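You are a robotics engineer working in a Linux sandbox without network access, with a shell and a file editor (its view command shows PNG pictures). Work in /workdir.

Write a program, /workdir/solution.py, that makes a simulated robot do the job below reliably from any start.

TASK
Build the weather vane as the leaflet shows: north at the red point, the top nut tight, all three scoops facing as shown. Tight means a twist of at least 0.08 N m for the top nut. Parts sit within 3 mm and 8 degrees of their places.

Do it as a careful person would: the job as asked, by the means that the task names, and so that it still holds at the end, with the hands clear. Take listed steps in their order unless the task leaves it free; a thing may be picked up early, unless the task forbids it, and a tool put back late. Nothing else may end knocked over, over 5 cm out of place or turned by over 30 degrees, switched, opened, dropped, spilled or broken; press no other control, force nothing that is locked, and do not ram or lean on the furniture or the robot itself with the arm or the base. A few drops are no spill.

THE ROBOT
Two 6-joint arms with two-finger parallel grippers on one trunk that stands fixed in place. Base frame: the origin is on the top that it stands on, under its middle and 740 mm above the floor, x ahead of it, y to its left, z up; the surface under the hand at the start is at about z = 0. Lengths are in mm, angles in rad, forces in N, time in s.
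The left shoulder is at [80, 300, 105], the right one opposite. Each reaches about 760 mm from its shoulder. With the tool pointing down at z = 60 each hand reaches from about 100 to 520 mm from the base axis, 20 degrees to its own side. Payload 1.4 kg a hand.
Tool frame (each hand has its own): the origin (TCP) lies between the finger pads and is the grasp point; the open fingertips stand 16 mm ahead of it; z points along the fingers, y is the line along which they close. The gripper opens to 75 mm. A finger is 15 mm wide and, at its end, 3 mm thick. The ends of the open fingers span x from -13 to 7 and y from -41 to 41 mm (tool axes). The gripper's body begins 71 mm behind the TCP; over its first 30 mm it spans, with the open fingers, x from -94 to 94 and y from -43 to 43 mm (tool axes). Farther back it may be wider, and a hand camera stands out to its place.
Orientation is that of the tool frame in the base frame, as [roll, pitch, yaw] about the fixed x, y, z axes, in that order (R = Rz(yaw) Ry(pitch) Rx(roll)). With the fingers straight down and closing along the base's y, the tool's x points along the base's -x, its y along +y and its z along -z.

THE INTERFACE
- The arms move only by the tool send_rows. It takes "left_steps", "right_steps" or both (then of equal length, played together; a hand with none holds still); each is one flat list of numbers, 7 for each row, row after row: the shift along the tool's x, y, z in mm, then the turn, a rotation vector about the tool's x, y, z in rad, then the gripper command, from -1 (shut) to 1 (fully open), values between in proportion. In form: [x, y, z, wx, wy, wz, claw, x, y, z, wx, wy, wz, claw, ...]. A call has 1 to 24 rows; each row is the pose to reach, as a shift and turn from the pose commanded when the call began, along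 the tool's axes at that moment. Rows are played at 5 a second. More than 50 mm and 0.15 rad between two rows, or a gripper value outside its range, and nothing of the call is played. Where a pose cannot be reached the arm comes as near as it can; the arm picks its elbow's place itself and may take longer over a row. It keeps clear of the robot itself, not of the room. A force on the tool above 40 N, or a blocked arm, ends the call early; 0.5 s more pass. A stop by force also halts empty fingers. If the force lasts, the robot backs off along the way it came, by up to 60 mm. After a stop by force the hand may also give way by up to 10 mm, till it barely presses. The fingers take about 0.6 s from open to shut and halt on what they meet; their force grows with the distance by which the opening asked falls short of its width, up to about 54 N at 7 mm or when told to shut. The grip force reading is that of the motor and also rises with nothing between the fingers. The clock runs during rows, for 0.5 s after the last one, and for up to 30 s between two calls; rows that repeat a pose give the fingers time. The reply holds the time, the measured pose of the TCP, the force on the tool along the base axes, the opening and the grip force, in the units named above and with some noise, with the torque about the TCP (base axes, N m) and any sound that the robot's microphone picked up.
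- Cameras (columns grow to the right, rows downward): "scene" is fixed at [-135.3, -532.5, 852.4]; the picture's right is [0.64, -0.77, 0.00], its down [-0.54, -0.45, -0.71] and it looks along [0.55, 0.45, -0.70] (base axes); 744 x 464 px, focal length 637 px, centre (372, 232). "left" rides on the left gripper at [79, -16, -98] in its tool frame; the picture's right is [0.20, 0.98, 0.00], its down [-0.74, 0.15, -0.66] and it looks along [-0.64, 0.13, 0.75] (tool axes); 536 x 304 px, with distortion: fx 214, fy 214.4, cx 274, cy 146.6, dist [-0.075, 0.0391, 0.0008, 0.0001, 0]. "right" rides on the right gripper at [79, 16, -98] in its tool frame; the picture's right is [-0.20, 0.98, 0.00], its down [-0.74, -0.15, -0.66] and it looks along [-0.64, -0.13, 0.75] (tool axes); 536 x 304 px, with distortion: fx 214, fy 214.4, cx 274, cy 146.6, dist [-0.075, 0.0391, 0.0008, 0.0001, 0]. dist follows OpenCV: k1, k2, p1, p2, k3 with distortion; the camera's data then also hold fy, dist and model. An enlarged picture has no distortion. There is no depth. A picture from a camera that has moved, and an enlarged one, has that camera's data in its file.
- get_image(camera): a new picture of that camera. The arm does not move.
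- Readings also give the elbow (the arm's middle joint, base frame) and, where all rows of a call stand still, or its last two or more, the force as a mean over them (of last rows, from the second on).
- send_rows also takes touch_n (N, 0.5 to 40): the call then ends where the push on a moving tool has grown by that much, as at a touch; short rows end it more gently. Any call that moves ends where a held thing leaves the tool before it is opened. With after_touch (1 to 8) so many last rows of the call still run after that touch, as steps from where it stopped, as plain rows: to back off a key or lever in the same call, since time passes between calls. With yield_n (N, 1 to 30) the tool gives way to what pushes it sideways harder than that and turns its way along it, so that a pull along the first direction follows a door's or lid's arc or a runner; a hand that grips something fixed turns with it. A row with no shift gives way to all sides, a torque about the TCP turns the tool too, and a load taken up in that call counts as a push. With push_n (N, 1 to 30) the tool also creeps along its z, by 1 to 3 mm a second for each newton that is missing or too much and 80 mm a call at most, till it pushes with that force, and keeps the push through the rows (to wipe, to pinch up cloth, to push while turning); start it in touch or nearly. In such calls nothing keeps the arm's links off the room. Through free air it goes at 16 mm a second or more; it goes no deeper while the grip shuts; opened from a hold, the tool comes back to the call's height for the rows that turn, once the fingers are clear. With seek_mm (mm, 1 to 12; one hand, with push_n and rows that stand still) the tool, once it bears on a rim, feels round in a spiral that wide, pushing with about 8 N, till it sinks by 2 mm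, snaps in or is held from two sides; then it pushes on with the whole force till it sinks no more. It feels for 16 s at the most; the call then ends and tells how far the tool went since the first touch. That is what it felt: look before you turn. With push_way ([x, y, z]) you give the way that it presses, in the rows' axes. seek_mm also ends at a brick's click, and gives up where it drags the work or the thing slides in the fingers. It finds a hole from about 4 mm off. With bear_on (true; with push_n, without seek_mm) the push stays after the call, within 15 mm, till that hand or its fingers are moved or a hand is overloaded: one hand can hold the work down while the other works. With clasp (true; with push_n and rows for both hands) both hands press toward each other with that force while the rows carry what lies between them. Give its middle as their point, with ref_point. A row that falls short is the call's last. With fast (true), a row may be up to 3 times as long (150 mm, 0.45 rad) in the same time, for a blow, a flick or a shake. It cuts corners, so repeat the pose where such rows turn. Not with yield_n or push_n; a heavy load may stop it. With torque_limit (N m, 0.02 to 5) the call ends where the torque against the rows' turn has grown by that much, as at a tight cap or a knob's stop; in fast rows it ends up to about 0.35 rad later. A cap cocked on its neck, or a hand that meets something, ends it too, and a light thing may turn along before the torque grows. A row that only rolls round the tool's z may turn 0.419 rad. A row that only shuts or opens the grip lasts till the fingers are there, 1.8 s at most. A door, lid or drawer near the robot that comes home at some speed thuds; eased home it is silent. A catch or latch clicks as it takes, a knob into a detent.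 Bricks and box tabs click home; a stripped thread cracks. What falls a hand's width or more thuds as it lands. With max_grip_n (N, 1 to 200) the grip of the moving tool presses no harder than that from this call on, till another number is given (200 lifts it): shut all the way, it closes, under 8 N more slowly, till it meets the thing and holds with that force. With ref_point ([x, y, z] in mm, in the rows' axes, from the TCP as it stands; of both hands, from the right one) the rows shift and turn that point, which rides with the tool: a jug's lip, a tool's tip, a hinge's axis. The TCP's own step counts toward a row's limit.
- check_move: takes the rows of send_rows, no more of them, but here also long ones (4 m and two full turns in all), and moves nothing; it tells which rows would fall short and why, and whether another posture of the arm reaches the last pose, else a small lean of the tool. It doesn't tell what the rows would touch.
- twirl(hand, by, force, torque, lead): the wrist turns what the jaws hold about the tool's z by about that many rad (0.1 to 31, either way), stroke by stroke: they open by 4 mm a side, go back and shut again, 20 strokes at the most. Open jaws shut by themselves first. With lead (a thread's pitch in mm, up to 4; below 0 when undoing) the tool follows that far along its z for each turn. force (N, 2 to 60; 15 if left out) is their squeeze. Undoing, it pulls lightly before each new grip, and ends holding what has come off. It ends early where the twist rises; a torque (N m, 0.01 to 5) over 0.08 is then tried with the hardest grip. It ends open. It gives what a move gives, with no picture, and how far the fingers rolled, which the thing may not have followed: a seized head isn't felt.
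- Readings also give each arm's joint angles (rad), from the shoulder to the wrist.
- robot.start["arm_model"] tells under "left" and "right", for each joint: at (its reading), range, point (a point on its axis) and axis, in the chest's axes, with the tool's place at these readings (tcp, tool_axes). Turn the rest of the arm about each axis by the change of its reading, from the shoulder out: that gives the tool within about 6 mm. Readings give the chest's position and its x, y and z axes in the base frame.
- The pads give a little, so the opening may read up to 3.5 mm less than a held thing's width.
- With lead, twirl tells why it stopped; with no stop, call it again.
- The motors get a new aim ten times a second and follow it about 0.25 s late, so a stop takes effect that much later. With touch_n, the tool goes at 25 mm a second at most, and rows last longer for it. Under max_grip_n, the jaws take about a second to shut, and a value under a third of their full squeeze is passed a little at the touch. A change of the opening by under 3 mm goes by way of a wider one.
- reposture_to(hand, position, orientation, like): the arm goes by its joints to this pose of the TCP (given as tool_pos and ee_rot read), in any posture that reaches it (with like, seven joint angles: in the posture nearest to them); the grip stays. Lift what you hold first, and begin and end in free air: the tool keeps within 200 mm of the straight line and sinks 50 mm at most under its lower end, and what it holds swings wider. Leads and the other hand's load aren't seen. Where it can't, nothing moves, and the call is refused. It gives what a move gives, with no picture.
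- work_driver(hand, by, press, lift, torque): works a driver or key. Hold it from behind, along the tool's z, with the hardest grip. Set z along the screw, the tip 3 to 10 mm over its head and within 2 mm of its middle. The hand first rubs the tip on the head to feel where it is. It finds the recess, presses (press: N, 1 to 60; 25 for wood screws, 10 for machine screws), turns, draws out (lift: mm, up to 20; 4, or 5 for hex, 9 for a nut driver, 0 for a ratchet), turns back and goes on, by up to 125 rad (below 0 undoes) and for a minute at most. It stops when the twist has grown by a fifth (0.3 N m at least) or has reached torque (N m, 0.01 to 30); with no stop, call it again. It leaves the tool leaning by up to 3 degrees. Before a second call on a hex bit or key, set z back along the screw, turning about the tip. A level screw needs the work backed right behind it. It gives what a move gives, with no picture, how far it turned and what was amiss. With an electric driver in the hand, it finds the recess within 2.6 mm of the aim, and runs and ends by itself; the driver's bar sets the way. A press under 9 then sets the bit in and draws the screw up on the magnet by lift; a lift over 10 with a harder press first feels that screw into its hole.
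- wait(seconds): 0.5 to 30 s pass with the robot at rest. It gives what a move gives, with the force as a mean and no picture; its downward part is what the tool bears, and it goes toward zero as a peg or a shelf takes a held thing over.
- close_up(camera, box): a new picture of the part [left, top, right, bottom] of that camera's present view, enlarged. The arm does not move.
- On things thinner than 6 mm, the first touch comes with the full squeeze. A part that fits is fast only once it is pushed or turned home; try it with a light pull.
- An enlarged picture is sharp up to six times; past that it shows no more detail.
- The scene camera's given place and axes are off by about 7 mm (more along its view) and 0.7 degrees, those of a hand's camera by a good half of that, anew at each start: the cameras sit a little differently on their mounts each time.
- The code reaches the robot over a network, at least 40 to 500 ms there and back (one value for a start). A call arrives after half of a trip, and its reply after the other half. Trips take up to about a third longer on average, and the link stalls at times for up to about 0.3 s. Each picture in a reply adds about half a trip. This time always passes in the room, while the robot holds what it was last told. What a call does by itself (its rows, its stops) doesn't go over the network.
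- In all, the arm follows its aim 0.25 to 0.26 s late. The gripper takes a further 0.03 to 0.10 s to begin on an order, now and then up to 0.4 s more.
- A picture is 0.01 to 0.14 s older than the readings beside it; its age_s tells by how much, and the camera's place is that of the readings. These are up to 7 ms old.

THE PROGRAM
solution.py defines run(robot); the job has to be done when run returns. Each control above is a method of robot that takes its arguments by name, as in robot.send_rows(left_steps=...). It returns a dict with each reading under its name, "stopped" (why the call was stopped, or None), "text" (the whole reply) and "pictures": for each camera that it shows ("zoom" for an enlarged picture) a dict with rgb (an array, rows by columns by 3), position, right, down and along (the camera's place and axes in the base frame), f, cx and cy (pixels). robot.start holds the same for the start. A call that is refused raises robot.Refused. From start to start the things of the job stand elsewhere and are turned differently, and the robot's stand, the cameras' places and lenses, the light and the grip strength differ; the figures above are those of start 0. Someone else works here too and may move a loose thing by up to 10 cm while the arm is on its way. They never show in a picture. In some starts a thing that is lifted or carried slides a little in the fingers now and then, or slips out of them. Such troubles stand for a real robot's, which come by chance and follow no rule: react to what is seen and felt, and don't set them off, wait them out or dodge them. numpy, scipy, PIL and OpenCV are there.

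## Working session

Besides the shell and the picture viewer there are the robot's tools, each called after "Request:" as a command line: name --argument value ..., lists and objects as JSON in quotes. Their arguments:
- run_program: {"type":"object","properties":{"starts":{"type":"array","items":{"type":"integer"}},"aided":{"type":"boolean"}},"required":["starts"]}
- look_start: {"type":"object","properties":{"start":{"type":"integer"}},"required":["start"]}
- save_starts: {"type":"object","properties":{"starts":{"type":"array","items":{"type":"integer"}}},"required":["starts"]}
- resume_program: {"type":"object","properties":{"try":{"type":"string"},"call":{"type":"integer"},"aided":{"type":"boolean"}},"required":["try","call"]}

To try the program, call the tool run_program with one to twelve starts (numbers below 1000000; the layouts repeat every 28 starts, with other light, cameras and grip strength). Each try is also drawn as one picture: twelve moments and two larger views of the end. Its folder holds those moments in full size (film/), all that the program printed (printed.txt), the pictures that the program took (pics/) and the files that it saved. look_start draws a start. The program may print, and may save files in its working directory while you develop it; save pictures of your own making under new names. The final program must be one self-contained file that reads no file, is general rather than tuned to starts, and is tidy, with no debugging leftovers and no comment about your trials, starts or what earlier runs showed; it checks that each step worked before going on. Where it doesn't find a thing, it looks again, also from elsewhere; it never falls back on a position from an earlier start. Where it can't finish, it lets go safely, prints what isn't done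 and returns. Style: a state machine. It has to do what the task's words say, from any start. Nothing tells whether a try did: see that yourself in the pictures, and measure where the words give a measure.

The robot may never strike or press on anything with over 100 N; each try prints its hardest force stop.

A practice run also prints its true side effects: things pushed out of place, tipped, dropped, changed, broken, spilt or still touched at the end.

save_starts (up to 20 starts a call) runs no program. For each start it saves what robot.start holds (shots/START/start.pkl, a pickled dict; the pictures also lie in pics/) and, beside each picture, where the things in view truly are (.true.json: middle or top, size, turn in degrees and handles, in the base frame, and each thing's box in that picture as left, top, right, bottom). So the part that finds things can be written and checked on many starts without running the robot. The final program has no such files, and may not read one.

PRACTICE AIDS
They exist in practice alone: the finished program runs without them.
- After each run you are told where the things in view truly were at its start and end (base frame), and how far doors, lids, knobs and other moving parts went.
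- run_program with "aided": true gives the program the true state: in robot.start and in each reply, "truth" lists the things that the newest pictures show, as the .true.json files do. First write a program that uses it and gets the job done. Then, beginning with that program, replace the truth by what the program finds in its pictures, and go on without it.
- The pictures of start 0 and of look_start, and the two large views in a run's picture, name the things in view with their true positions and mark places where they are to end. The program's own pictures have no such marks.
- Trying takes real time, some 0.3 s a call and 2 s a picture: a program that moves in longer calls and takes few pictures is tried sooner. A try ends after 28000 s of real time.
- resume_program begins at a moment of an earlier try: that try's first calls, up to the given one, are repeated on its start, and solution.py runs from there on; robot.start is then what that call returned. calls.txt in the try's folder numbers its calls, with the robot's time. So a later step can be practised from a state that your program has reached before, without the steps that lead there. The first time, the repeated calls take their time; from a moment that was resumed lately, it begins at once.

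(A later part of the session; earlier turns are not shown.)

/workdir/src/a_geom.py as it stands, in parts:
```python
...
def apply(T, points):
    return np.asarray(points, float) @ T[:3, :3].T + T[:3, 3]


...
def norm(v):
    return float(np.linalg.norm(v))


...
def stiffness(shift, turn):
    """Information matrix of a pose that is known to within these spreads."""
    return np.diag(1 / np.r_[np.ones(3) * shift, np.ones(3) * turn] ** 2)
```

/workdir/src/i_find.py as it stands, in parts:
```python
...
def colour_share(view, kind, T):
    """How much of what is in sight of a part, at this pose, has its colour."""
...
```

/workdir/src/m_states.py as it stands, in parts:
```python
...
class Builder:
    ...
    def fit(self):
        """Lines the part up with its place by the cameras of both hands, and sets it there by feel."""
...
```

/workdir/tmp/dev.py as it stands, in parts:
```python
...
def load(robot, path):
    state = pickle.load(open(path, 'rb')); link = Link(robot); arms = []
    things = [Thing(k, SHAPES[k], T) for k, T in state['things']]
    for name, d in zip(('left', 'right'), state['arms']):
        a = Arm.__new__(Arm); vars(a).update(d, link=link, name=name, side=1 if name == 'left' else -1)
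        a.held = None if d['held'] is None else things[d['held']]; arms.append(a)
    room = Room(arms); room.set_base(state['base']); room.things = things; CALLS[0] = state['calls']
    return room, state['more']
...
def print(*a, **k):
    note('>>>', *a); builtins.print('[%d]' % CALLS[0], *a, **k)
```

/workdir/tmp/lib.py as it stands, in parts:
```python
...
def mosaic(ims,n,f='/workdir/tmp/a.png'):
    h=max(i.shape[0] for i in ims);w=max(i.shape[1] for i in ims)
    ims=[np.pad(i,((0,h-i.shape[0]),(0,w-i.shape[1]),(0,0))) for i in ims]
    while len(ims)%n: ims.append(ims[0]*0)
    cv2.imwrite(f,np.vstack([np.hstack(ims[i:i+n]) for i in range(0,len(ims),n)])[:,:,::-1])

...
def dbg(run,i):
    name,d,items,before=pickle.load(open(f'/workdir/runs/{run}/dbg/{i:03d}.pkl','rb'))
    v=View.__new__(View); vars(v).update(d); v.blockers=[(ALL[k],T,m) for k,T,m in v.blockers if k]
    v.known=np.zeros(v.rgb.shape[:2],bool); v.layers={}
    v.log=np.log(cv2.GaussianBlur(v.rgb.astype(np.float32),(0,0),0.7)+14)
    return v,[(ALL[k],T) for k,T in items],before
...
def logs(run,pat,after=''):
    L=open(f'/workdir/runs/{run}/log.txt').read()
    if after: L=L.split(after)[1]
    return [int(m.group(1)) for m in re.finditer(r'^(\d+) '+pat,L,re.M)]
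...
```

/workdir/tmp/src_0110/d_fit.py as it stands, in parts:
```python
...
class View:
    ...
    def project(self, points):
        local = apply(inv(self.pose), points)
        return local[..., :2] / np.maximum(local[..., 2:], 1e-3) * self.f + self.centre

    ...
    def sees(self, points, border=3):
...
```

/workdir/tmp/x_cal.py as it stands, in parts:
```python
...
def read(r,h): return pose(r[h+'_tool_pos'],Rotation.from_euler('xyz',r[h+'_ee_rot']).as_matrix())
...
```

```bash
cd /workdir; cat > tmp/s1.py <<'E'
exec(open('/workdir/tmp/lib.py').read()); 
import os
def all_truth(n):
    tr = {}
    for c in ('scene', 'left', 'right'):
        for t in json.load(open(f'/workdir/shots/{n % 28}/pics/000_{c}.true.json'))['things']: tr[(t['name'], tuple(t['centre']))] = t
    return list(tr.values())
for n in range(28):
    tr=all_truth(n); b=[t for t in tr if 'base' in t['name']][0]['centre']
    s=''
    for k in ('sleeve','arrow','wheel','nut'):
        t=[t for t in tr if k in t['name']]
        s+=' | %s %s'%(k, '%4.0f %4.0f %3.0f t%2.0f'%(*(np.array(t[0]['centre'])-[b[0],b[1],0]),t[0]['tilt']) if t else '?')
    print(n,b[:2],s)
E
python3 tmp/s1.py
```

```text
0 [320.0, 0.0]  | sleeve   49  196  44 t 0 | arrow -134  103  34 t 0 | wheel  233 -355  18 t 8 | nut -110 -149  22 t 0
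1 [320.0, -50.0]  | sleeve   64 -113  44 t 0 | arrow  201  287  34 t 0 | wheel  -21 -260  21 t 0 | nut  113  -85  22 t 0
2 [270.0, 0.0]  | sleeve  189  376  44 t 0 | arrow   53  329  34 t 0 | wheel  -24 -285  21 t 0 | nut  128  -26  22 t 0
3 [320.0, 50.0]  | sleeve  -95  156  44 t 0 | arrow  109  357  34 t 0 | wheel  -25 -343  21 t 0 | nut  131    3  22 t 0
4 [320.0, 150.0]  | sleeve   38  112  44 t 0 | arrow   -4  339  34 t 0 | wheel   34 -318  21 t 0 | nut    3 -192  22 t 0
5 [320.0, -50.0]  | sleeve   10 -153  44 t 0 | arrow  -33  321  34 t 0 | wheel    7 -269  21 t 0 | nut  -80 -148  22 t 0
6 [320.0, -50.0]  | sleeve  -55  286  44 t 0 | arrow  -74  121  34 t 0 | wheel  -85 -325  21 t 0 | nut   67 -224  22 t 0
7 [270.0, 150.0]  | sleeve   51  163  44 t 0 | arrow  -41  280  34 t 0 | wheel  214 -157  21 t 8 | nut -120 -263  22 t 0
8 [320.0, -50.0]  | sleeve -179  -61   9 t90 | arrow  -29  115  34 t 0 | wheel  -33 -373  21 t 0 | nut -108 -182  22 t 0
9 [320.0, 50.0]  | sleeve  114  160  44 t 0 | arrow  -19  340  34 t 0 | wheel  -17 -268  21 t 0 | nut -121 -126  22 t 0
10 [320.0, 50.0]  | sleeve  164  -25  44 t 0 | arrow  207  461  23 t 2 | wheel  189 -457  21 t 0 | nut -111 -225  22 t 0
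11 [320.0, 0.0]  | sleeve -109   48  44 t 0 | arrow   -7  326  34 t 0 | wheel  -57 -328  21 t 0 | nut -152 -141  11 t 0
12 [320.0, 0.0]  | sleeve  195  266  44 t 0 | arrow    9  371  34 t 0 | wheel  -21 -335  21 t 0 | nut   12 -172  22 t 0
13 [320.0, 50.0]  | sleeve   56 -119  44 t 0 | arrow  202  400  34 t 0 | wheel   46 -252  21 t 0 | nut  -63 -213  22 t 0
14 [270.0, 0.0]  | sleeve  -99  231  44 t 0 | arrow  -13  187  34 t 0 | wheel   92 -458  21 t 0 | nut ?
15 [320.0, 50.0]  | sleeve  199  326  44 t 0 | arrow  163   49  34 t 0 | wheel  -57 -295  21 t 0 | nut  -95 -169  22 t 0
16 [270.0, 0.0]  | sleeve  -24  329  44 t 0 | arrow   47  302  34 t 0 | wheel    6 -361  21 t 0 | nut  112  -30  22 t 0
17 [270.0, 150.0]  | sleeve  -20 -165  44 t 0 | arrow -123  214  34 t 0 | wheel  -25 -364  21 t 0 | nut -107 -131  22 t 0
18 [320.0, 150.0]  | sleeve  203  234  44 t 0 | arrow   35  367  34 t 0 | wheel  -55 -357  21 t 0 | nut  -17 -193  22 t 0
19 [320.0, 50.0]  | sleeve -145  110  33 t 0 | arrow  -88  202  34 t 0 | wheel  -37 -353  21 t 0 | nut  -80 -183  22 t 0
20 [320.0, 50.0]  | sleeve  140  -92  44 t 0 | arrow  -47  309  34 t 0 | wheel   -3 -394  21 t 0 | nut -151 -153  11 t 0
21 [270.0, 0.0]  | sleeve   33  404  44 t 0 | arrow  -33  268  34 t 0 | wheel  -17 -299  21 t 0 | nut  -45 -115  22 t 0
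22 [320.0, 50.0]  | sleeve   92  142  44 t 0 | arrow  -68  254  34 t 0 | wheel  -54 -348  21 t 0 | nut   80 -177  22 t 0
23 [320.0, -50.0]  | sleeve  -82  302  44 t 0 | arrow  169   60  34 t 0 | wheel   60 -263  21 t 0 | nut  135  -55  22 t 0
24 [320.0, 0.0]  | sleeve -122  -34  44 t 0 | arrow   77  299  34 t 0 | wheel  181 -467  18 t10 | nut    1 -251  22 t 0
25 [320.0, 100.0]  | sleeve   73  451  44 t 4 | arrow -155    9  23 t 2 | wheel  -36 -351  21 t 0 | nut  -85 -126  22 t 0
26 [320.0, 0.0]  | sleeve  -63  233  44 t 0 | arrow   95  372  34 t 0 | wheel   15 -305  21 t 0 | nut    2 -204  22 t 0
27 [320.0, 50.0]  | sleeve -127   62  44 t 0 | arrow  -20  307  34 t 0 | wheel -108 -294  21 t 0 | nut  -81 -123  22 t 0
```

```bash
cd /workdir; cat > tmp/s2.py <<'E'
exec(open('/workdir/tmp/lib.py').read()); 
exec(open('/workdir/tmp/s1.py').read().split("import os")[1].split("for n in range")[0])
for run in sorted(glob.glob('/workdir/runs/02*')+glob.glob('/workdir/runs/019*')):
    run=run.split('/')[-1]; n=int(run.split('start')[1]); tr=all_truth(n)
    for kind in sys.argv[1:]:
        t=[t for t in tr if kind in t['name']][0]
        for i in logs(run,'lead '+kind):
            v,items,before=dbg(run,i); sh,T=items[0]
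            d=norm((apply(T,sh.middle)-t['centre'])[:2])
            near=norm((before[:3,3]-t['centre'])[:2])
            if d<25 or near<45:
                f=fit(sh,T,[v],stiffness(1,0.02),(1.5,1))
                pts=apply(T,sh.core); px=v.project(pts[v.sees(pts)]).round().astype(int); c=v.log[px[:,1],px[:,0]]
                print(run,i,kind,'d %.0f near %.0f score %.2f least %.2f share %.2f col %.2f'%(d,near,f.score,f.least,f.share,colour_share(v,kind,T)),np.median(c,0),np.median(v.log,(0,1)))
E
python3 tmp/s2.py sleeve
```

```text
020_start28 15 sleeve d 2 near 2 score 0.82 least 0.79 share 1.00 col 0.98 [5.3  5.29 5.22] [5.04 5.05 5.01]
020_start30 96 sleeve d 5 near 25 score 0.84 least 0.77 share 1.00 col 0.31 [5.15 4.98 4.76] [4.94 4.76 4.55]
020_start30 144 sleeve d 5 near 5 score 0.90 least 0.80 share 0.58 col 0.55 [5.29 5.12 4.94] [4.8  4.64 4.43]
020_start30 163 sleeve d 61 near 40 score 0.47 least 0.29 share 1.00 col 0.00 [5.08 4.9  4.68] [4.89 4.71 4.49]
020_start30 175 sleeve d 7 near 6 score 0.84 least 0.70 share 1.00 col 0.59 [5.2  5.04 4.86] [4.84 4.66 4.45]
020_start30 176 sleeve d 6 near 7 score 0.83 least 0.74 share 1.00 col 0.39 [5.17 5.02 4.8 ] [4.93 4.75 4.49]
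020_start30 178 sleeve d 56 near 38 score 0.32 least 0.27 share 1.00 col 0.05 [5.11 4.93 4.72] [4.92 4.75 4.54]
020_start30 207 sleeve d 7 near 14 score 0.73 least 0.70 share 1.00 col 0.60 [5.   4.87 4.67] [4.62 4.46 4.27]
020_start30 208 sleeve d 5 near 7 score 0.84 least 0.74 share 1.00 col 0.58 [5.12 4.97 4.77] [4.98 4.76 4.51]
020_start30 210 sleeve d 5 near 5 score 0.87 least 0.75 share 1.00 col 0.31 [5.   4.85 4.64] [4.84 4.63 4.36]
020_start30 212 sleeve d 5 near 5 score 0.82 least 0.79 share 1.00 col 0.16 [4.85 4.65 4.42] [4.9  4.73 4.53]
020_start30 214 sleeve d 6 near 44 score 0.91 least 0.79 share 1.00 col 0.34 [5.08 4.91 4.69] [4.85 4.68 4.47]
020_start30 217 sleeve d 5 near 4 score 0.67 least 0.61 share 1.00 col 0.06 [4.69 4.52 4.29] [4.9  4.73 4.51]
020_start30 227 sleeve d 39 near 37 score 0.61 least 0.13 share 1.00 col 0.01 [5.12 4.94 4.73] [4.97 4.79 4.57]
020_start30 244 sleeve d 48 near 35 score 0.48 least 0.46 share 1.00 col 0.86 [4.71 4.55 4.38] [4.91 4.73 4.5 ]
020_start30 247 sleeve d 5 near 5 score 0.72 least 0.67 share 1.00 col 0.12 [4.73 4.55 4.33] [4.94 4.77 4.57]
020_start30 278 sleeve d 6 near 22 score 0.74 least 0.60 share 0.91 col 0.40 [4.97 4.82 4.62] [4.43 4.29 4.12]
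020_start30 309 sleeve d 7 near 6 score 0.76 least 0.72 share 1.00 col 0.67 [5.04 4.9  4.69] [4.75 4.54 4.32]
020_start30 310 sleeve d 6 near 7 score 0.86 least 0.77 share 1.00 col 0.55 [5.12 4.98 4.77] [4.75 4.58 4.37]
020_start34 96 sleeve d 1 near 1 score 0.68 least 0.61 share 1.00 col 0.95 [4.79 4.8  4.76] [4.7  4.71 4.7 ]
020_start34 97 sleeve d 2 near 1 score 0.89 least 0.80 share 1.00 col 1.00 [5.1  5.12 5.11] [4.61 4.63 4.63]
020_start35 13 sleeve d 3 near 4 score 0.67 least 0.58 share 1.00 col 0.97 [4.79 4.75 4.67] [5.05 5.04 5.01]
020_start35 90 sleeve d 1 near 3 score 0.91 least 0.85 share 1.00 col 1.00 [5.08 5.08 5.04] [4.88 4.87 4.83]
020_start36 23 sleeve d 10 near 9 score 0.81 least 0.78 share 1.00 col 1.00 [5.3  5.29 5.2 ] [5.14 5.16 5.08]
020_start36 76 sleeve d 13 near 10 score 0.80 least 0.71 share 1.00 col 1.00 [5.4  5.41 5.34] [5.42 5.41 5.32]
020_start40 87 sleeve d 11 near 14 score 0.71 least 0.66 share 0.95 col 0.98 [4.82 4.75 4.63] [4.91 4.84 4.72]
020_start40 88 sleeve d 12 near 11 score 0.83 least 0.72 share 1.00 col 1.00 [5.   4.96 4.88] [4.63 4.58 4.47]
020_start45 22 sleeve d 5 near 5 score 0.63 least 0.56 share 1.00 col 1.00 [5.04 4.98 4.84] [5.08 5.06 4.98]
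020_start45 93 sleeve d 3 near 5 score 0.85 least 0.63 share 1.00 col 0.95 [4.84 4.83 4.75] [4.79 4.78 4.72]
020_start53 296 sleeve d 7 near 11 score 0.91 least 0.86 share 0.74 col 0.46 [5.36 5.2  4.99] [5.2  5.09 4.98]
```

```bash
cd /workdir; for r in 28 34 36; do echo "=== $r"; grep -n -B7 -A2 ">>>" runs/020_start$r/log.txt | cut -c1-200 | head -32; done
```

```text
=== 28
113-== STATE 0118_take_west t=241 cpu=44
114-047 look west 0.56 [-4.87  1.85  1.95  0.03  1.71  1.8 ]
115-  [125 t257] shut lag [ 1.06 -0.8  -0.3   0.02 -0.47 -0.15] F [ 1.37 -0.17  0.85] w 4.3 33.3   
116-== STATE 0126_carry_west t=259 cpu=44
117-     truth 127 west sign [464.0, 320.0, 53.0] -89.0 1
118-048 held west 0.54 [-1.03  1.12  1.13  0.51 -0.84  0.08]
119-  !! call 129 send_rows stopped in row 16 (left hand): the held thing left the tool; the commanded pose is now the measured one ['stopped in row 16 (left hand): the held thing left the tool; the c
120:>>> Setback: the left arm was held up (stopped in row 16 (left hand): the held thing left the tool; the commanded pose is now the measured one).
121-== STATE 0129_recover_west t=267 cpu=45
122-== STATE 0129_choose_west t=267 cpu=45
123-== STATE 0129_locate_west t=267 cpu=45
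124-     truth 132 west sign [405.0, 99.0, 14.0] -150.0 90
125-049 survey 
126-050 lead west 0.60 [-21.44 -29.71 -15.03 -23.63  88.15  23.94]
127-051 lead west 0.49 [ -7.53  30.92   0.66  46.6   82.06 -47.94]
128-== STATE 0135_prepare_west t=278 cpu=47
129:>>> Setback: no grip is found for the west.
130-== STATE 0135_recover_west t=278 cpu=47
131-== STATE 0135_choose_west t=278 cpu=47
132-== STATE 0135_locate_west t=278 cpu=47
133-052 lead west 0.57 [-12.52  19.35   0.01  46.97  81.73 -46.11]
134-== STATE 0137_prepare_west t=282 cpu=48
135:>>> Setback: no grip is found for the west.
136-== STATE 0137_recover_west t=282 cpu=48
137-== STATE 0137_choose_west t=282 cpu=48
138-== STATE 0137_locate_west t=282 cpu=48
139-053 lead west 0.54 [-10.4   21.13   0.35  46.42  81.53 -46.35]
140-== STATE 0139_prepare_west t=285 cpu=49
141:>>> Setback: no grip is found for the west.
142-== STATE 0139_recover_west t=285 cpu=49
143-== STATE 0139_choose_west t=285 cpu=50
144-== STATE 0139_locate_west t=285 cpu=50
=== 34
232-== STATE 0245_take_arrow t=477 cpu=72
233-111 look arrow 0.76 [ 3.88  0.71  1.08  0.2   0.45 -0.12]
234-  [252 t492] shut lag [-0.3  -0.13  0.91  0.3   0.09 -0.28] F [-0.23 -0.26 -0.15] w 18.0 18.2   
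235-== STATE 0253_carry_arrow t=494 cpu=72
236-     truth 254 wind arrow [246.0, 74.0, 51.0] 152.0 1
237-112 held arrow 0.17 [-0.46  0.81  0.76  0.14  0.14 -0.15]
238-== STATE 0254_put_down_arrow t=494 cpu=73
239:>>> Setback: no free spot to lay the arrow on.
240-== STATE 0254_recover_arrow t=494 cpu=73
241-== STATE 0255_carry_arrow t=497 cpu=73
242-     truth 256 wind arrow [245.0, 75.0, 67.0] 151.0 1
243-113 held arrow 0.19 [-0.4   0.76  0.7   0.31  0.35 -0.06]
244-== STATE 0256_put_down_arrow t=497 cpu=75
245:>>> Setback: no free spot to lay the arrow on.
246-== STATE 0256_recover_arrow t=497 cpu=75
247-== STATE 0257_carry_arrow t=501 cpu=75
248-     truth 258 wind arrow [245.0, 76.0, 82.0] 151.0 2
249-114 held arrow 0.21 [-0.53  0.67  0.97 -0.35 -0.37 -0.21]
250-== STATE 0258_put_down_arrow t=501 cpu=76
251:>>> Setback: no free spot to lay the arrow on.
252-== STATE 0258_recover_arrow t=501 cpu=76
253-== STATE 0259_carry_arrow t=504 cpu=76
254-     truth 260 wind arrow [246.0, 76.0, 100.0] 151.0 2
255-115 held arrow 0.22 [-0.81  0.94  1.14 -0.38 -0.46 -0.02]
256-== STATE 0260_put_down_arrow t=504 cpu=78
257:>>> Setback: no free spot to lay the arrow on.
258-== STATE 0260_recover_arrow t=504 cpu=78
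259-== STATE 0261_carry_arrow t=508 cpu=78
260-     truth 262 wind arrow [248.0, 76.0, 118.0] 151.0 2
261-116 held arrow 0.23 [-0.1   0.46  0.14  2.87  3.13  0.23]
262-== STATE 0262_put_down_arrow t=508 cpu=79
263:>>> Setback: no free spot to lay the arrow on.
=== 36
225-== STATE 0226_take_arrow t=440 cpu=66
226-093 look arrow 0.78 [ 0.83 -1.52 -0.43 -0.08  0.07 -0.33]
227-  [233 t455] shut lag [-0.49 -0.54 -0.06 -0.13  0.03  0.04] F [-0.51  0.43 -0.2 ] w 18.1 17.7   
228-== STATE 0234_carry_arrow t=457 cpu=66
229-     truth 235 wind arrow [290.0, 64.0, 51.0] -14.0 1
230-094 held arrow 0.28 [ 0.36 -0.63  0.09  0.81  1.32  0.13]
231-== STATE 0235_put_down_arrow t=457 cpu=68
232:>>> Setback: no free spot to lay the arrow on.
233-== STATE 0235_recover_arrow t=457 cpu=68
234-== STATE 0236_carry_arrow t=460 cpu=68
235-     truth 237 wind arrow [290.0, 64.0, 69.0] -14.0 1
236-095 held arrow 0.26 [-0.12 -0.31  0.65 -0.41 -0.99 -0.03]
237-== STATE 0237_put_down_arrow t=460 cpu=69
238:>>> Setback: no free spot to lay the arrow on.
239-== STATE 0237_recover_arrow t=460 cpu=69
240-== STATE 0238_carry_arrow t=463 cpu=69
241-     truth 239 wind arrow [289.0, 64.0, 86.0] -14.0 1
242-096 held arrow 0.28 [-0.26 -0.09  0.66 -0.45 -1.13 -0.28]
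243-== STATE 0239_put_down_arrow t=463 cpu=70
244:>>> Setback: no free spot to lay the arrow on.
245-== STATE 0239_recover_arrow t=463 cpu=70
246-== STATE 0240_carry_arrow t=466 cpu=70
247-     truth 241 wind arrow [290.0, 63.0, 104.0] -14.0 2
248-097 held arrow 0.27 [-0.11 -0.29  0.58 -0.29 -0.62  0.12]
249-== STATE 0241_put_down_arrow t=466 cpu=71
250:>>> Setback: no free spot to lay the arrow on.
251-== STATE 0241_recover_arrow t=466 cpu=71
252-== STATE 0242_carry_arrow t=469 cpu=71
253-     truth 243 wind arrow [290.0, 63.0, 125.0] -14.0 2
254-098 held arrow 0.29 [ 0.02 -0.4   0.47 -0.09 -0.31  0.  ]
255-== STATE 0243_put_down_arrow t=469 cpu=73
256:>>> Setback: no free spot to lay the arrow on.
```

```bash
cd /workdir; cat > tmp/s3.py <<'E'
exec(open('/workdir/tmp/lib.py').read()); 
ims=[]
for run,i in (('020_start34',112),('020_start34',116),('020_start36',94),('020_start36',98),('020_start35',logs('020_start35','held arrow')[0]),('020_start40',logs('020_start40','held arrow')[0]),('020_start28',47),('020_start28',48),('020_start28',52)):
    ims.append(cv2.imread(f'/workdir/runs/{run}/dbg/{i:03d}.jpg')[:,:,::-1])
mosaic(ims,3)
E
python3 tmp/s3.py; grep -h "held " runs/020*/log.txt | grep -v left | awk '{print $3, $4}' | sort | awk '{a[$1]=a[$1]" "$2} END{for(k in a) print k, a[k]}'
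```

```text
arrow  0.17 0.19 0.21 0.22 0.23 0.23 0.25 0.26 0.26 0.27 0.27 0.28 0.28 0.28 0.29 0.29 0.31 0.35 0.35 0.42 0.42 0.59 0.59 0.61 0.61 0.64 0.64 0.64 0.64 0.72 0.73
east  0.31 0.31 0.32 0.32 0.34 0.34 0.34 0.34 0.34 0.34 0.36 0.37 0.37 0.37 0.38 0.38 0.38 0.38 0.39 0.39 0.39 0.42 0.43 0.43 0.44 0.44 0.45 0.47 0.47 0.48 0.48 0.50 0.50 0.52 0.52
wheel  0.52 0.52 0.52 0.52 0.53 0.53 0.60 0.60 0.60 0.60 0.63 0.63 0.69 0.72 0.79
nut  0.55 0.55 0.56 0.56 0.60 0.60 0.60 0.60 0.68 0.68 0.69 0.69 0.71 0.77 0.81
west  0.36 0.38 0.38 0.39 0.39 0.41 0.41 0.41 0.41 0.41 0.42 0.42 0.43 0.43 0.45 0.45 0.46 0.46 0.47 0.47 0.47 0.48 0.48 0.49 0.49 0.50 0.50 0.51 0.51 0.51 0.51 0.51 0.51 0.53 0.53 0.54
the  right right right right right right right
south  0.31 0.31 0.32 0.32 0.36 0.36 0.37 0.39 0.39 0.39 0.39 0.39 0.39 0.40 0.40 0.40 0.40 0.40 0.40 0.42 0.42 0.43 0.43 0.44 0.46 0.46 0.46 0.47 0.47 0.47 0.48 0.48 0.49 0.49 0.49 0.50 0.50 0.51 0.51 0.51 0.55 0.55 0.56 0.56 0.57
north  0.32 0.34 0.36 0.36 0.41 0.42 0.42 0.43 0.43 0.45 0.45 0.46 0.46 0.47 0.47 0.48 0.48 0.48 0.48 0.49 0.50 0.50 0.50 0.50 0.50 0.50 0.51 0.51 0.51 0.51 0.51 0.52 0.52 0.52 0.52 0.52 0.52 0.52 0.52 0.54 0.54 0.55 0.55 0.57 0.57
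sleeve  0.51 0.51 0.54 0.54 0.55 0.55 0.58 0.58 0.58 0.58 0.59 0.59 0.65 0.68 0.69 0.69 0.69 0.72 0.72 0.78 0.78 0.79 0.80 0.80 0.80 0.82
scoop  0.28 0.38 0.40 0.40 0.40 0.40 0.41 0.41 0.41 0.41 0.42 0.42 0.42 0.42 0.43 0.43 0.43 0.43 0.43 0.43 0.43 0.43 0.44 0.44 0.45 0.45 0.45 0.46 0.46 0.47 0.47 0.49 0.49 0.49 0.49 0.50 0.53 0.54 0.55 0.56 0.57 0.57 0.57 0.58 0.59 0.59 0.59 0.59 0.60 0.60 0.66
```

View /workdir/tmp/a.png

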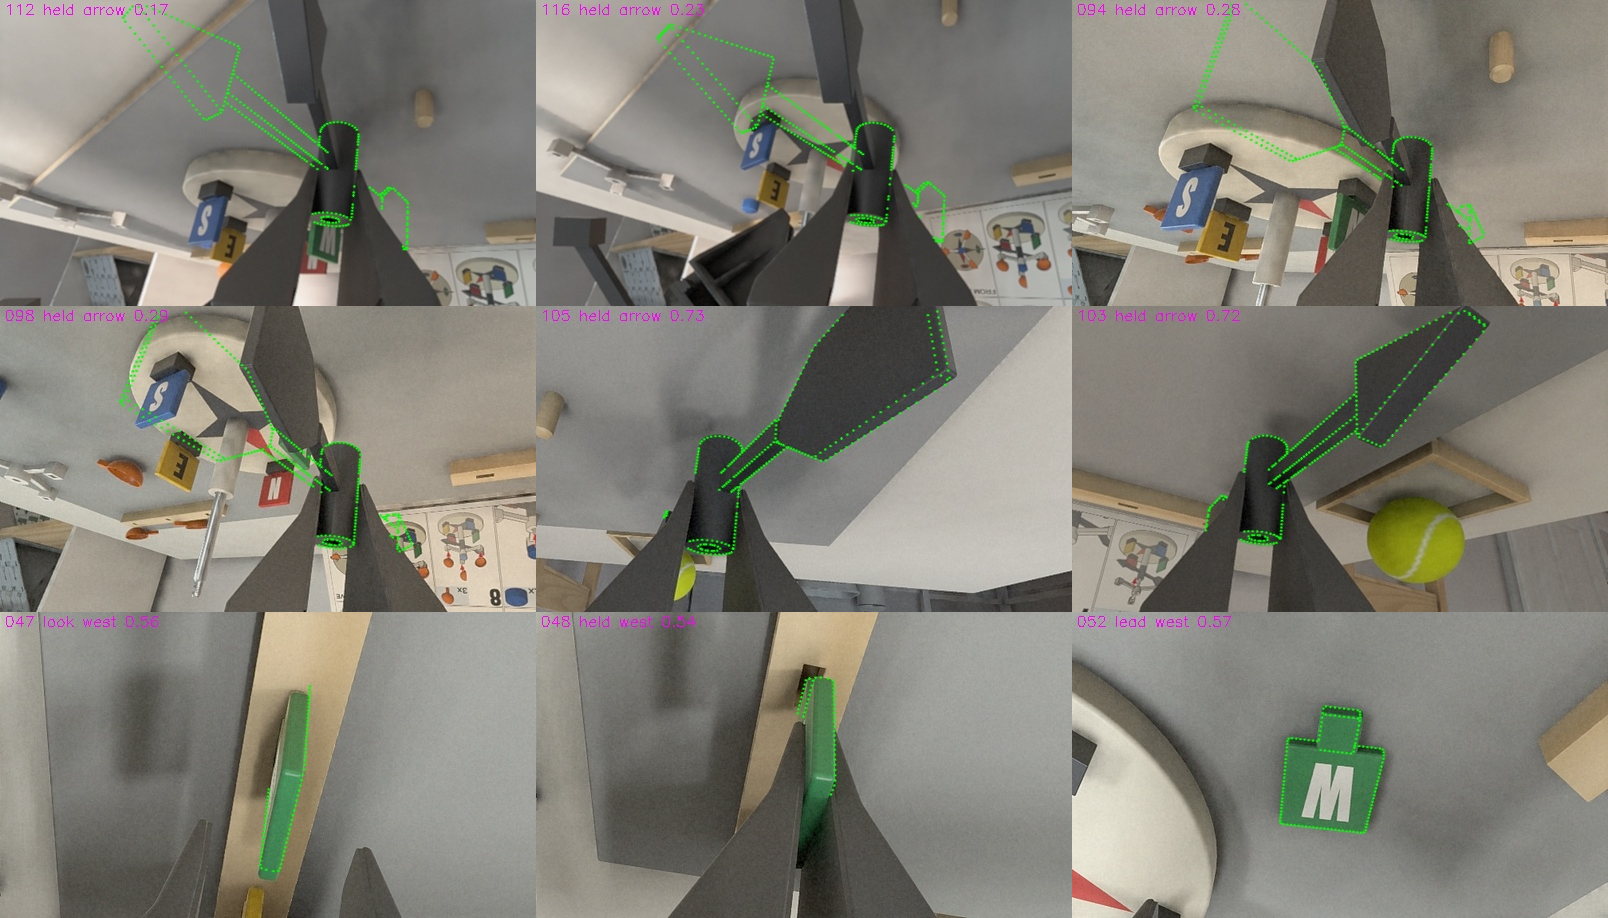

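```bash
cd /workdir; f(){ grep -v "^[0-9]* anchor\|^[0-9]* lead\|survey $" $1 | cut -c1-${2:-185}; }; echo "== 35"; f runs/020_start35/log.txt | grep -B9 -A1 "does not go" ; f runs/020_start35/log.txt | grep -B22 -m1 "no grip"
```

```text
== 35
031 held south 0.47 [ 0.34  1.56  0.8  -0.44 -0.69  0.14]
== STATE 0090_fit_south t=208 cpu=52
     truth 93 south sign [211.0, 153.0, 77.0] 91.0 2
034 held south 0.40 [ 0.48  0.33  0.31 -0.97  0.19  0.25]
035 held south 0.40 [ 0.48  0.33  0.31 -0.97  0.19  0.25]
     truth 96 south sign [209.0, 150.0, 68.0] 90.0 1
038 held south 0.39 [-0.38 -0.23  0.6   0.18  0.21 -0.08]
039 held south 0.39 [-0.38 -0.23  0.6   0.18  0.21 -0.08]
  [99 t228] guide [ 6.6 -3. ] h=12.2 lag [ 1.55  0.34  9.29 -0.32 -1.22  0.2 ] F [-1.31 -0.15  8.63] w 4.2 33.3 [-1.79  1.04 12.24 -0.06 -0.18  0.14]  
>>> Setback: the south does not go in.
== STATE 0099_recover_south t=228 cpu=55
170 check scoop 0.45 [-1.41  0.29 -3.46 -0.17 -0.02  1.03]
171 wheel 0.56 [-1.56 -0.15  0.2  -0.2  -0.76 -3.8 ]
173 check scoop 0.56 [-2.89 -0.93 -2.09 -0.3  -1.7   2.33]
174 wheel 0.48 [ 0.83  0.91 -0.92  0.15 -1.3   6.04]
176 check scoop 0.40 [-0.91  1.06 -1.83  0.62 -0.34 -1.52]
== STATE 0502_choose_scoop t=1060 cpu=112
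177 wheel 0.46 [ 1.65 -1.3  -0.33  0.09 -0.65 -2.4 ]
== STATE 0504_locate_scoop t=1065 cpu=112
== STATE 0506_prepare_scoop t=1068 cpu=114
plan scoop right cost 1.0 lean 45 turn 0.0 relay False
== STATE 0506_take_scoop t=1068 cpu=114
179 look scoop 0.39 [-0.29  2.96  2.14 -0.76 -0.17 -0.07]
  [514 t1083] shut lag [0.99 3.64 0.5  0.13 0.07 0.11] F [1.53 1.   0.63] w 38.8 26.8   
== STATE 0515_carry_scoop t=1085 cpu=114
     truth 516 wind scoop [499.0, -154.0, 44.0] -87.0 1
180 held scoop 0.28 [-0.74 -0.46 -0.01 -0.46  1.26 -0.92]
== STATE 0516_put_down_scoop t=1085 cpu=116
  [519 t1096] guide [ 0 -1] h=-2.0 lag [ 2.05  1.92  0.77 -0.15 -0.25 -0.05] F [1.42 0.37 0.43] w 38.8 26.6 [-2.61 -0.77 -0.17 -0.79  0.87 -0.06]  
  [520 t1097] guide [ 0. -0.] h=0.5 lag [ 0.1   1.64 -0.03 -0.26  0.09  0.12] F [ 0.5  0.3 -0.9] w 38.8 26.8 [ 0.03  1.56 -0.09 -0.27  0.11  0.12]  
== STATE 0522_locate_scoop t=1100 cpu=116
     truth 525 wind scoop [284.0, -177.0, 21.0] -60.0 90
== STATE 0525_prepare_scoop t=1103 cpu=118
>>> Setback: no grip is found for the scoop.
```

```bash
cd /workdir; f(){ grep -v "^[0-9]* anchor\|^[0-9]* lead\|survey $\|^[0-9]* wheel\|recover\|choose" $1 | cut -c1-${2:-170}; }; echo "== 40"; f runs/020_start40/log.txt | grep -A62 -m1 "STATE.*_locate_scoop"; echo ...;  grep ">>>" runs/020_start40/log.txt | uniq -c
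```

```text
== 40
== STATE 0429_locate_scoop t=942 cpu=74
== STATE 0431_prepare_scoop t=946 cpu=76
plan scoop right cost 1.3 lean 120 turn 0.0 relay True
== STATE 0431_take_scoop t=946 cpu=78
145 look scoop 0.54 [ 0.55  2.1   0.51 -0.15 -0.11  0.65]
  [438 t962] shut lag [-0.43 -0.35  1.58  0.1  -0.23  0.21] F [-0.64  0.15  0.45] w 38.7 28.9   
== STATE 0439_carry_scoop t=964 cpu=78
     truth 440 wind scoop [490.0, -338.0, 43.0] 75.0 111
146 held scoop 0.59 [-0.2   0.11 -0.22  4.58 -0.22 -0.52]
== STATE 0440_put_down_scoop t=964 cpu=78
  [443 t976] guide [ 0 -1] h=-1.0 lag [ 5.36  1.46  5.15  0.54 -1.53 -0.07] F [1.94 1.55 2.04] w 38.7 29.7 [-0.27 -1.33 -0.4  -0.18  0.03 -0.19]  
  [444 t977] guide [ 0. -0.] h=-0.3 lag [-0.21  0.02 -0.01 -0.11  0.06 -0.1 ] F [ 0.4 -0.3 -0.4] w 38.7 29.4 [-0.27 -0.04 -0.11 -0.12  0.07 -0.1 ]  
== STATE 0446_locate_scoop t=980 cpu=78
     truth 449 wind scoop [310.0, -199.0, 19.0] 120.0 75
== STATE 0449_prepare_scoop t=984 cpu=80
plan scoop right cost 0.5 lean 75 turn 0.0 relay False
== STATE 0449_take_scoop t=984 cpu=80
148 look scoop 0.62 [ 0.1  -0.59  0.82  0.14  0.35  0.44]
  [456 t998] shut lag [ 0.15  0.13  0.59  0.12 -0.12  0.14] F [-0.26  0.06  0.25] w 37.2 27.2   
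== STATE 0457_carry_scoop t=1000 cpu=81
     truth 458 wind scoop [305.0, -196.0, 38.0] 120.0 77
149 held scoop 0.38 [ 0.61  0.72  0.82  8.29  2.57 -2.99]
== STATE 0458_put_down_scoop t=1000 cpu=82
  [460 t1006] guide [ 0 -1] h=-3.3 lag [ 3.23  1.43  0.43  0.41 -0.74 -0.05] F [2.41 1.16 0.92] w 36.9 27.9 [-2.87 -1.89  0.25 -0.34  0.71 -0.1 ]  
  [461 t1008] guide [ 0. -0.] h=-2.1 lag [-2.1  -0.65  0.22 -0.34  0.37 -0.03] F [0.6 0.8 1.4] w 36.9 27.9 [-2.16 -0.7   0.16 -0.34  0.38 -0.03]  
== STATE 0463_locate_scoop t=1011 cpu=82
     truth 466 wind scoop [306.0, -202.0, 19.0] 122.0 75
== STATE 0466_prepare_scoop t=1015 cpu=84
plan scoop right cost 0.4 lean 75 turn 0.0 relay False
== STATE 0466_take_scoop t=1015 cpu=84
151 look scoop 0.62 [ 0.5  -0.32  0.27 -0.14  0.45  0.84]
  [473 t1029] shut lag [-0.82 -0.55 -0.75  0.11  0.14  0.06] F [-0.69 -0.33  0.01] w 38.7 29.5   
== STATE 0474_carry_scoop t=1031 cpu=84
     truth 475 wind scoop [304.0, -202.0, 37.0] 122.0 76
152 held scoop 0.54 [-0.04 -0.14 -0.86  0.87  0.42 -0.  ]
== STATE 0477_fit_scoop t=1039 cpu=85
     truth 480 wind scoop [288.0, 57.0, 202.0] 120.0 1
157 held scoop 0.43 [ 0.16 -0.49  0.92  0.36  0.16  0.69]
158 held scoop 0.43 [ 0.16 -0.49  0.92  0.36  0.16  0.69]
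     truth 483 wind scoop [289.0, 57.0, 192.0] 120.0 0
163 held scoop 0.42 [ 0.01  0.04 -0.25 -0.03 -0.14  0.07]
164 held scoop 0.42 [ 0.01  0.04 -0.25 -0.03 -0.14  0.07]
  [486 t1058] guide [ 8. -3.] h=-1.0 lag [ 1.09  6.53 15.25  3.43 -1.28  0.23] F [-1.08 -1.41  0.41] w 38.7 29.6 [-1.91 -2.85 -0.86 -2.03  0.37  0.48]  
  [487 t1060] guide [ 0 -3] h=-2.7 lag [ 2.76  5.4  19.85  3.22 -1.55 -0.31] F [-0.38 -0.26  2.8 ] w 38.7 29.9 [-0.99 -1.72 -2.63 -1.52  0.16  0.26]  
  [488 t1062] guide [ 0 -5] h=-3.3 lag [ 5.56 11.3  33.77  6.57 -2.8  -0.67] F [0.4  1.83 5.37] w 38.7 30.1 [-0.98 -1.43 -3.23 -1.32  0.06  0.3 ]  
  [489 t1063] guide [ 0. -0.] h=-0.7 lag [ 0.87 -1.81 -0.61 -0.72 -0.   -0.03] F [-0.9  0.  -0.1] w 38.7 30.0 [ 0.87 -1.83 -0.62 -0.73  0.   -0.05]  
== STATE 0491_check_scoop t=1066 cpu=90
     truth 492 wind scoop [289.0, 59.0, 171.0] 120.0 0
167 check scoop 0.57 [-0.13 -0.19  0.2  -0.01 -0.15 -0.86]
== STATE 0495_locate_scoop t=1074 cpu=92
== STATE 0497_prepare_scoop t=1078 cpu=95
plan scoop right cost 1.0 lean 45 turn -90.0 relay False
== STATE 0497_turn_scoop t=1078 cpu=95
>>> Setback: the right arm was held up (None).
>>> Setback: the right arm was held up (None).
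     truth 506 three-armed wheel [321.0, 16.0, 148.0] 86.0 0
     truth 506 wind scoop [326.0, 65.0, 171.0] 86.0 4
== STATE 0506_locate_scoop t=1106 cpu=96
     truth 509 three-armed wheel [321.0, 16.0, 148.0] 87.0 3
     truth 509 wind scoop [327.0, 68.0, 168.0] 87.0 3
>>> Setback: the right arm was held up (None).
== STATE 0528_locate_scoop t=1162 cpu=97
>>> Setback: the scoop is not found.
...
      3 >>> Setback: the right arm was held up (None).
      1 >>> Setback: the scoop is not found.
      1 >>> Setback: the scoop does not go in.
      1 >>> Setback: the scoop is not found.
      1 >>> Setback: the scoop is not seen at its place.
      6 >>> Setback: no grip is found for the scoop.
      1 >>> Not done: scoop.
```

```bash
cd /workdir; ls runs/020_start40 runs/020_start40/st | tr '\n' ' ' | cut -c1-300; echo; sed -n 497,512p runs/020_start40/calls.txt | cut -c1-220; grep -n "STATE 0497_turn" -A14 runs/020_start40/log.txt | cut -c1-150; echo == 45; grep -v "^[0-9]* anchor\|^[0-9]* lead\|survey $\|^[0-9]* wheel\|choose" runs/020_start45/log.txt | grep -m1 -B8 -A12 "out of reach" | cut -c1-170;  sed -n 241,247p runs/020_start45/calls.txt | cut -c1-220
```

```text
runs/020_start40: calls.txt dbg film film.png log.pkl log.txt pics printed.txt solution.py st  runs/020_start40/st: 0000_calibrate_.pkl 0033_survey_.pkl 0075_choose_.pkl 0075_locate_south.pkl 0077_prepare_south.pkl 0077_take_south.pkl 0086_carry_south.pkl 0088_fit_south.pkl 0101_check_south.pkl 0102

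497 1078.0 s close_up
498 1084.4 s send_rows
499 1088.1 s send_rows
500 1090.0 s send_rows
501 1095.5 s send_rows
502 1096.6 s send_rows
503 1098.5 s send_rows
504 1104.0 s send_rows
505 1105.5 s send_rows
506 1105.8 s close_up
507 1109.6 s send_rows
508 1113.9 s send_rows
509 1114.1 s get_image
510 1119.2 s send_rows
511 1123.5 s send_rows
512 1123.7 s get_image
473:== STATE 0497_turn_scoop t=1078 cpu=95
474->>> Setback: the right arm was held up (None).
475-== STATE 0502_recover_scoop t=1097 cpu=95
476->>> Setback: the right arm was held up (None).
477-== STATE 0503_recover_scoop t=1098 cpu=95
478-== STATE 0503_choose_scoop t=1098 cpu=95
479-     truth 506 three-armed wheel [321.0, 16.0, 148.0] 86.0 0
480-     truth 506 wind scoop [326.0, 65.0, 171.0] 86.0 4
481-170 wheel 0.66 [  1.8    0.03  -0.7    0.07   0.02 -34.23]
482-== STATE 0506_locate_scoop t=1106 cpu=96
483-     truth 509 three-armed wheel [321.0, 16.0, 148.0] 87.0 3
484-     truth 509 wind scoop [327.0, 68.0, 168.0] 87.0 3
485-171 survey 
486-172 survey 
487-173 survey 
== 45
== STATE 0234_check_sleeve t=479 cpu=74
     truth 235 mast sleeve [270.0, 151.0, 61.0] 46.0 0
105 check sleeve 0.79 [-0.25  0.18 -0.04  0.06 -0.02  0.01]
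== STATE 0235_locate_arrow t=479 cpu=75
== STATE 0237_prepare_arrow t=482 cpu=76
plan arrow left cost 3.4 lean 40 turn 0.0 relay False
== STATE 0237_take_arrow t=482 cpu=77
107 look arrow 0.45 [ 0.13  0.99 -0.24 -0.88 -1.3   0.1 ]
>>> Setback: the left arm was held up (out of reach).
== STATE 0243_recover_arrow t=498 cpu=77
== STATE 0243_locate_arrow t=498 cpu=77
== STATE 0246_prepare_arrow t=502 cpu=79
plan arrow right cost 1.6 lean 50 turn 0.0 relay False
== STATE 0246_take_arrow t=502 cpu=79
109 look arrow 0.71 [-0.94  1.59  0.19 -0.94 -0.15  0.4 ]
>>> Setback: the right arm was held up (out of reach).
== STATE 0251_recover_arrow t=513 cpu=79
== STATE 0252_locate_arrow t=515 cpu=79
== STATE 0255_prepare_arrow t=520 cpu=81
plan arrow left cost 2.9 lean 40 turn 0.0 relay False
== STATE 0255_take_arrow t=520 cpu=81
241 495.2 s close_up
242 496.9 s send_rows
243 497.9 s send_rows
244 500.2 s send_rows
245 501.7 s send_rows
246 501.9 s close_up
247 507.9 s send_rows
```

```bash
cd /workdir; cat > tmp/s3.py <<'E'
exec(open('/workdir/tmp/lib.py').read()); 
ims=[]
for run,i in (('020_start45',106),('020_start45',107),('020_start45',109),('020_start40',169),('020_start40',170),('020_start40',171),('020_start35',179),('020_start35',180),('020_start35',181)):
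    ims.append(cv2.imread(f'/workdir/runs/{run}/dbg/{i:03d}.jpg')[:,:,::-1])
mosaic(ims,3)
E
python3 tmp/s3.py; cat tmp/d2.py | head -30; ls runs/020_start40/film
```

```text
exec(open('/workdir/tmp/mk.py').read().split("if __name__")[0])
def why(room,th):
    P=Planner(room,th)
    for arm in room.arms:
        q=P.taking(arm,th.pose@P.grips); ok=np.nonzero(np.isfinite(strain(q)))[0]
        free=[i for i in ok if np.isfinite(P.room_to_take(arm,q[i],P.widths[i])[0])]
        blame=collections.Counter(min([(room.gaps(*arm.balls(q[i],hand_balls(arm.side,P.widths[i]+8)),o).min(),o[0].kind if o else 'a table') for o in [[]]+[[t] for t in P.obstacles]])[1] for i in ok if i not in free)
        goal=goal_of(room,th.kind,0.6); ends=np.isfinite(P.reach(arm,P.grips[free],goal).min(1)).sum() if free else 0
        print('  ',arm.name,'reach',len(ok),'free',len(free),'goal',ends,dict(blame))
    return P
if __name__=='__main__':
  for n,kind in [a.split(':') for a in sys.argv[1:]]:
    m,b=layout(int(n)); room=b.room
    for t in room.things[:ORDER.index(kind)]: t.pose=goal_of(room,t.kind).poses[0]; t.fitted=True
    for t in room.things:
        if t.kind==kind:
            print(n,t.kind,t.centre,t.pose[:3,0],t.pose[:3,2],'base',room.base.pose[:2,3]); why(room,t)
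00_0s.png
01_49s.png
02_102s.png
03_172s.png
04_280s.png
05_442s.png
06_614s.png
07_799s.png
08_991s.png
09_1221s.png
10_1506s.png
11_1768s.png
```

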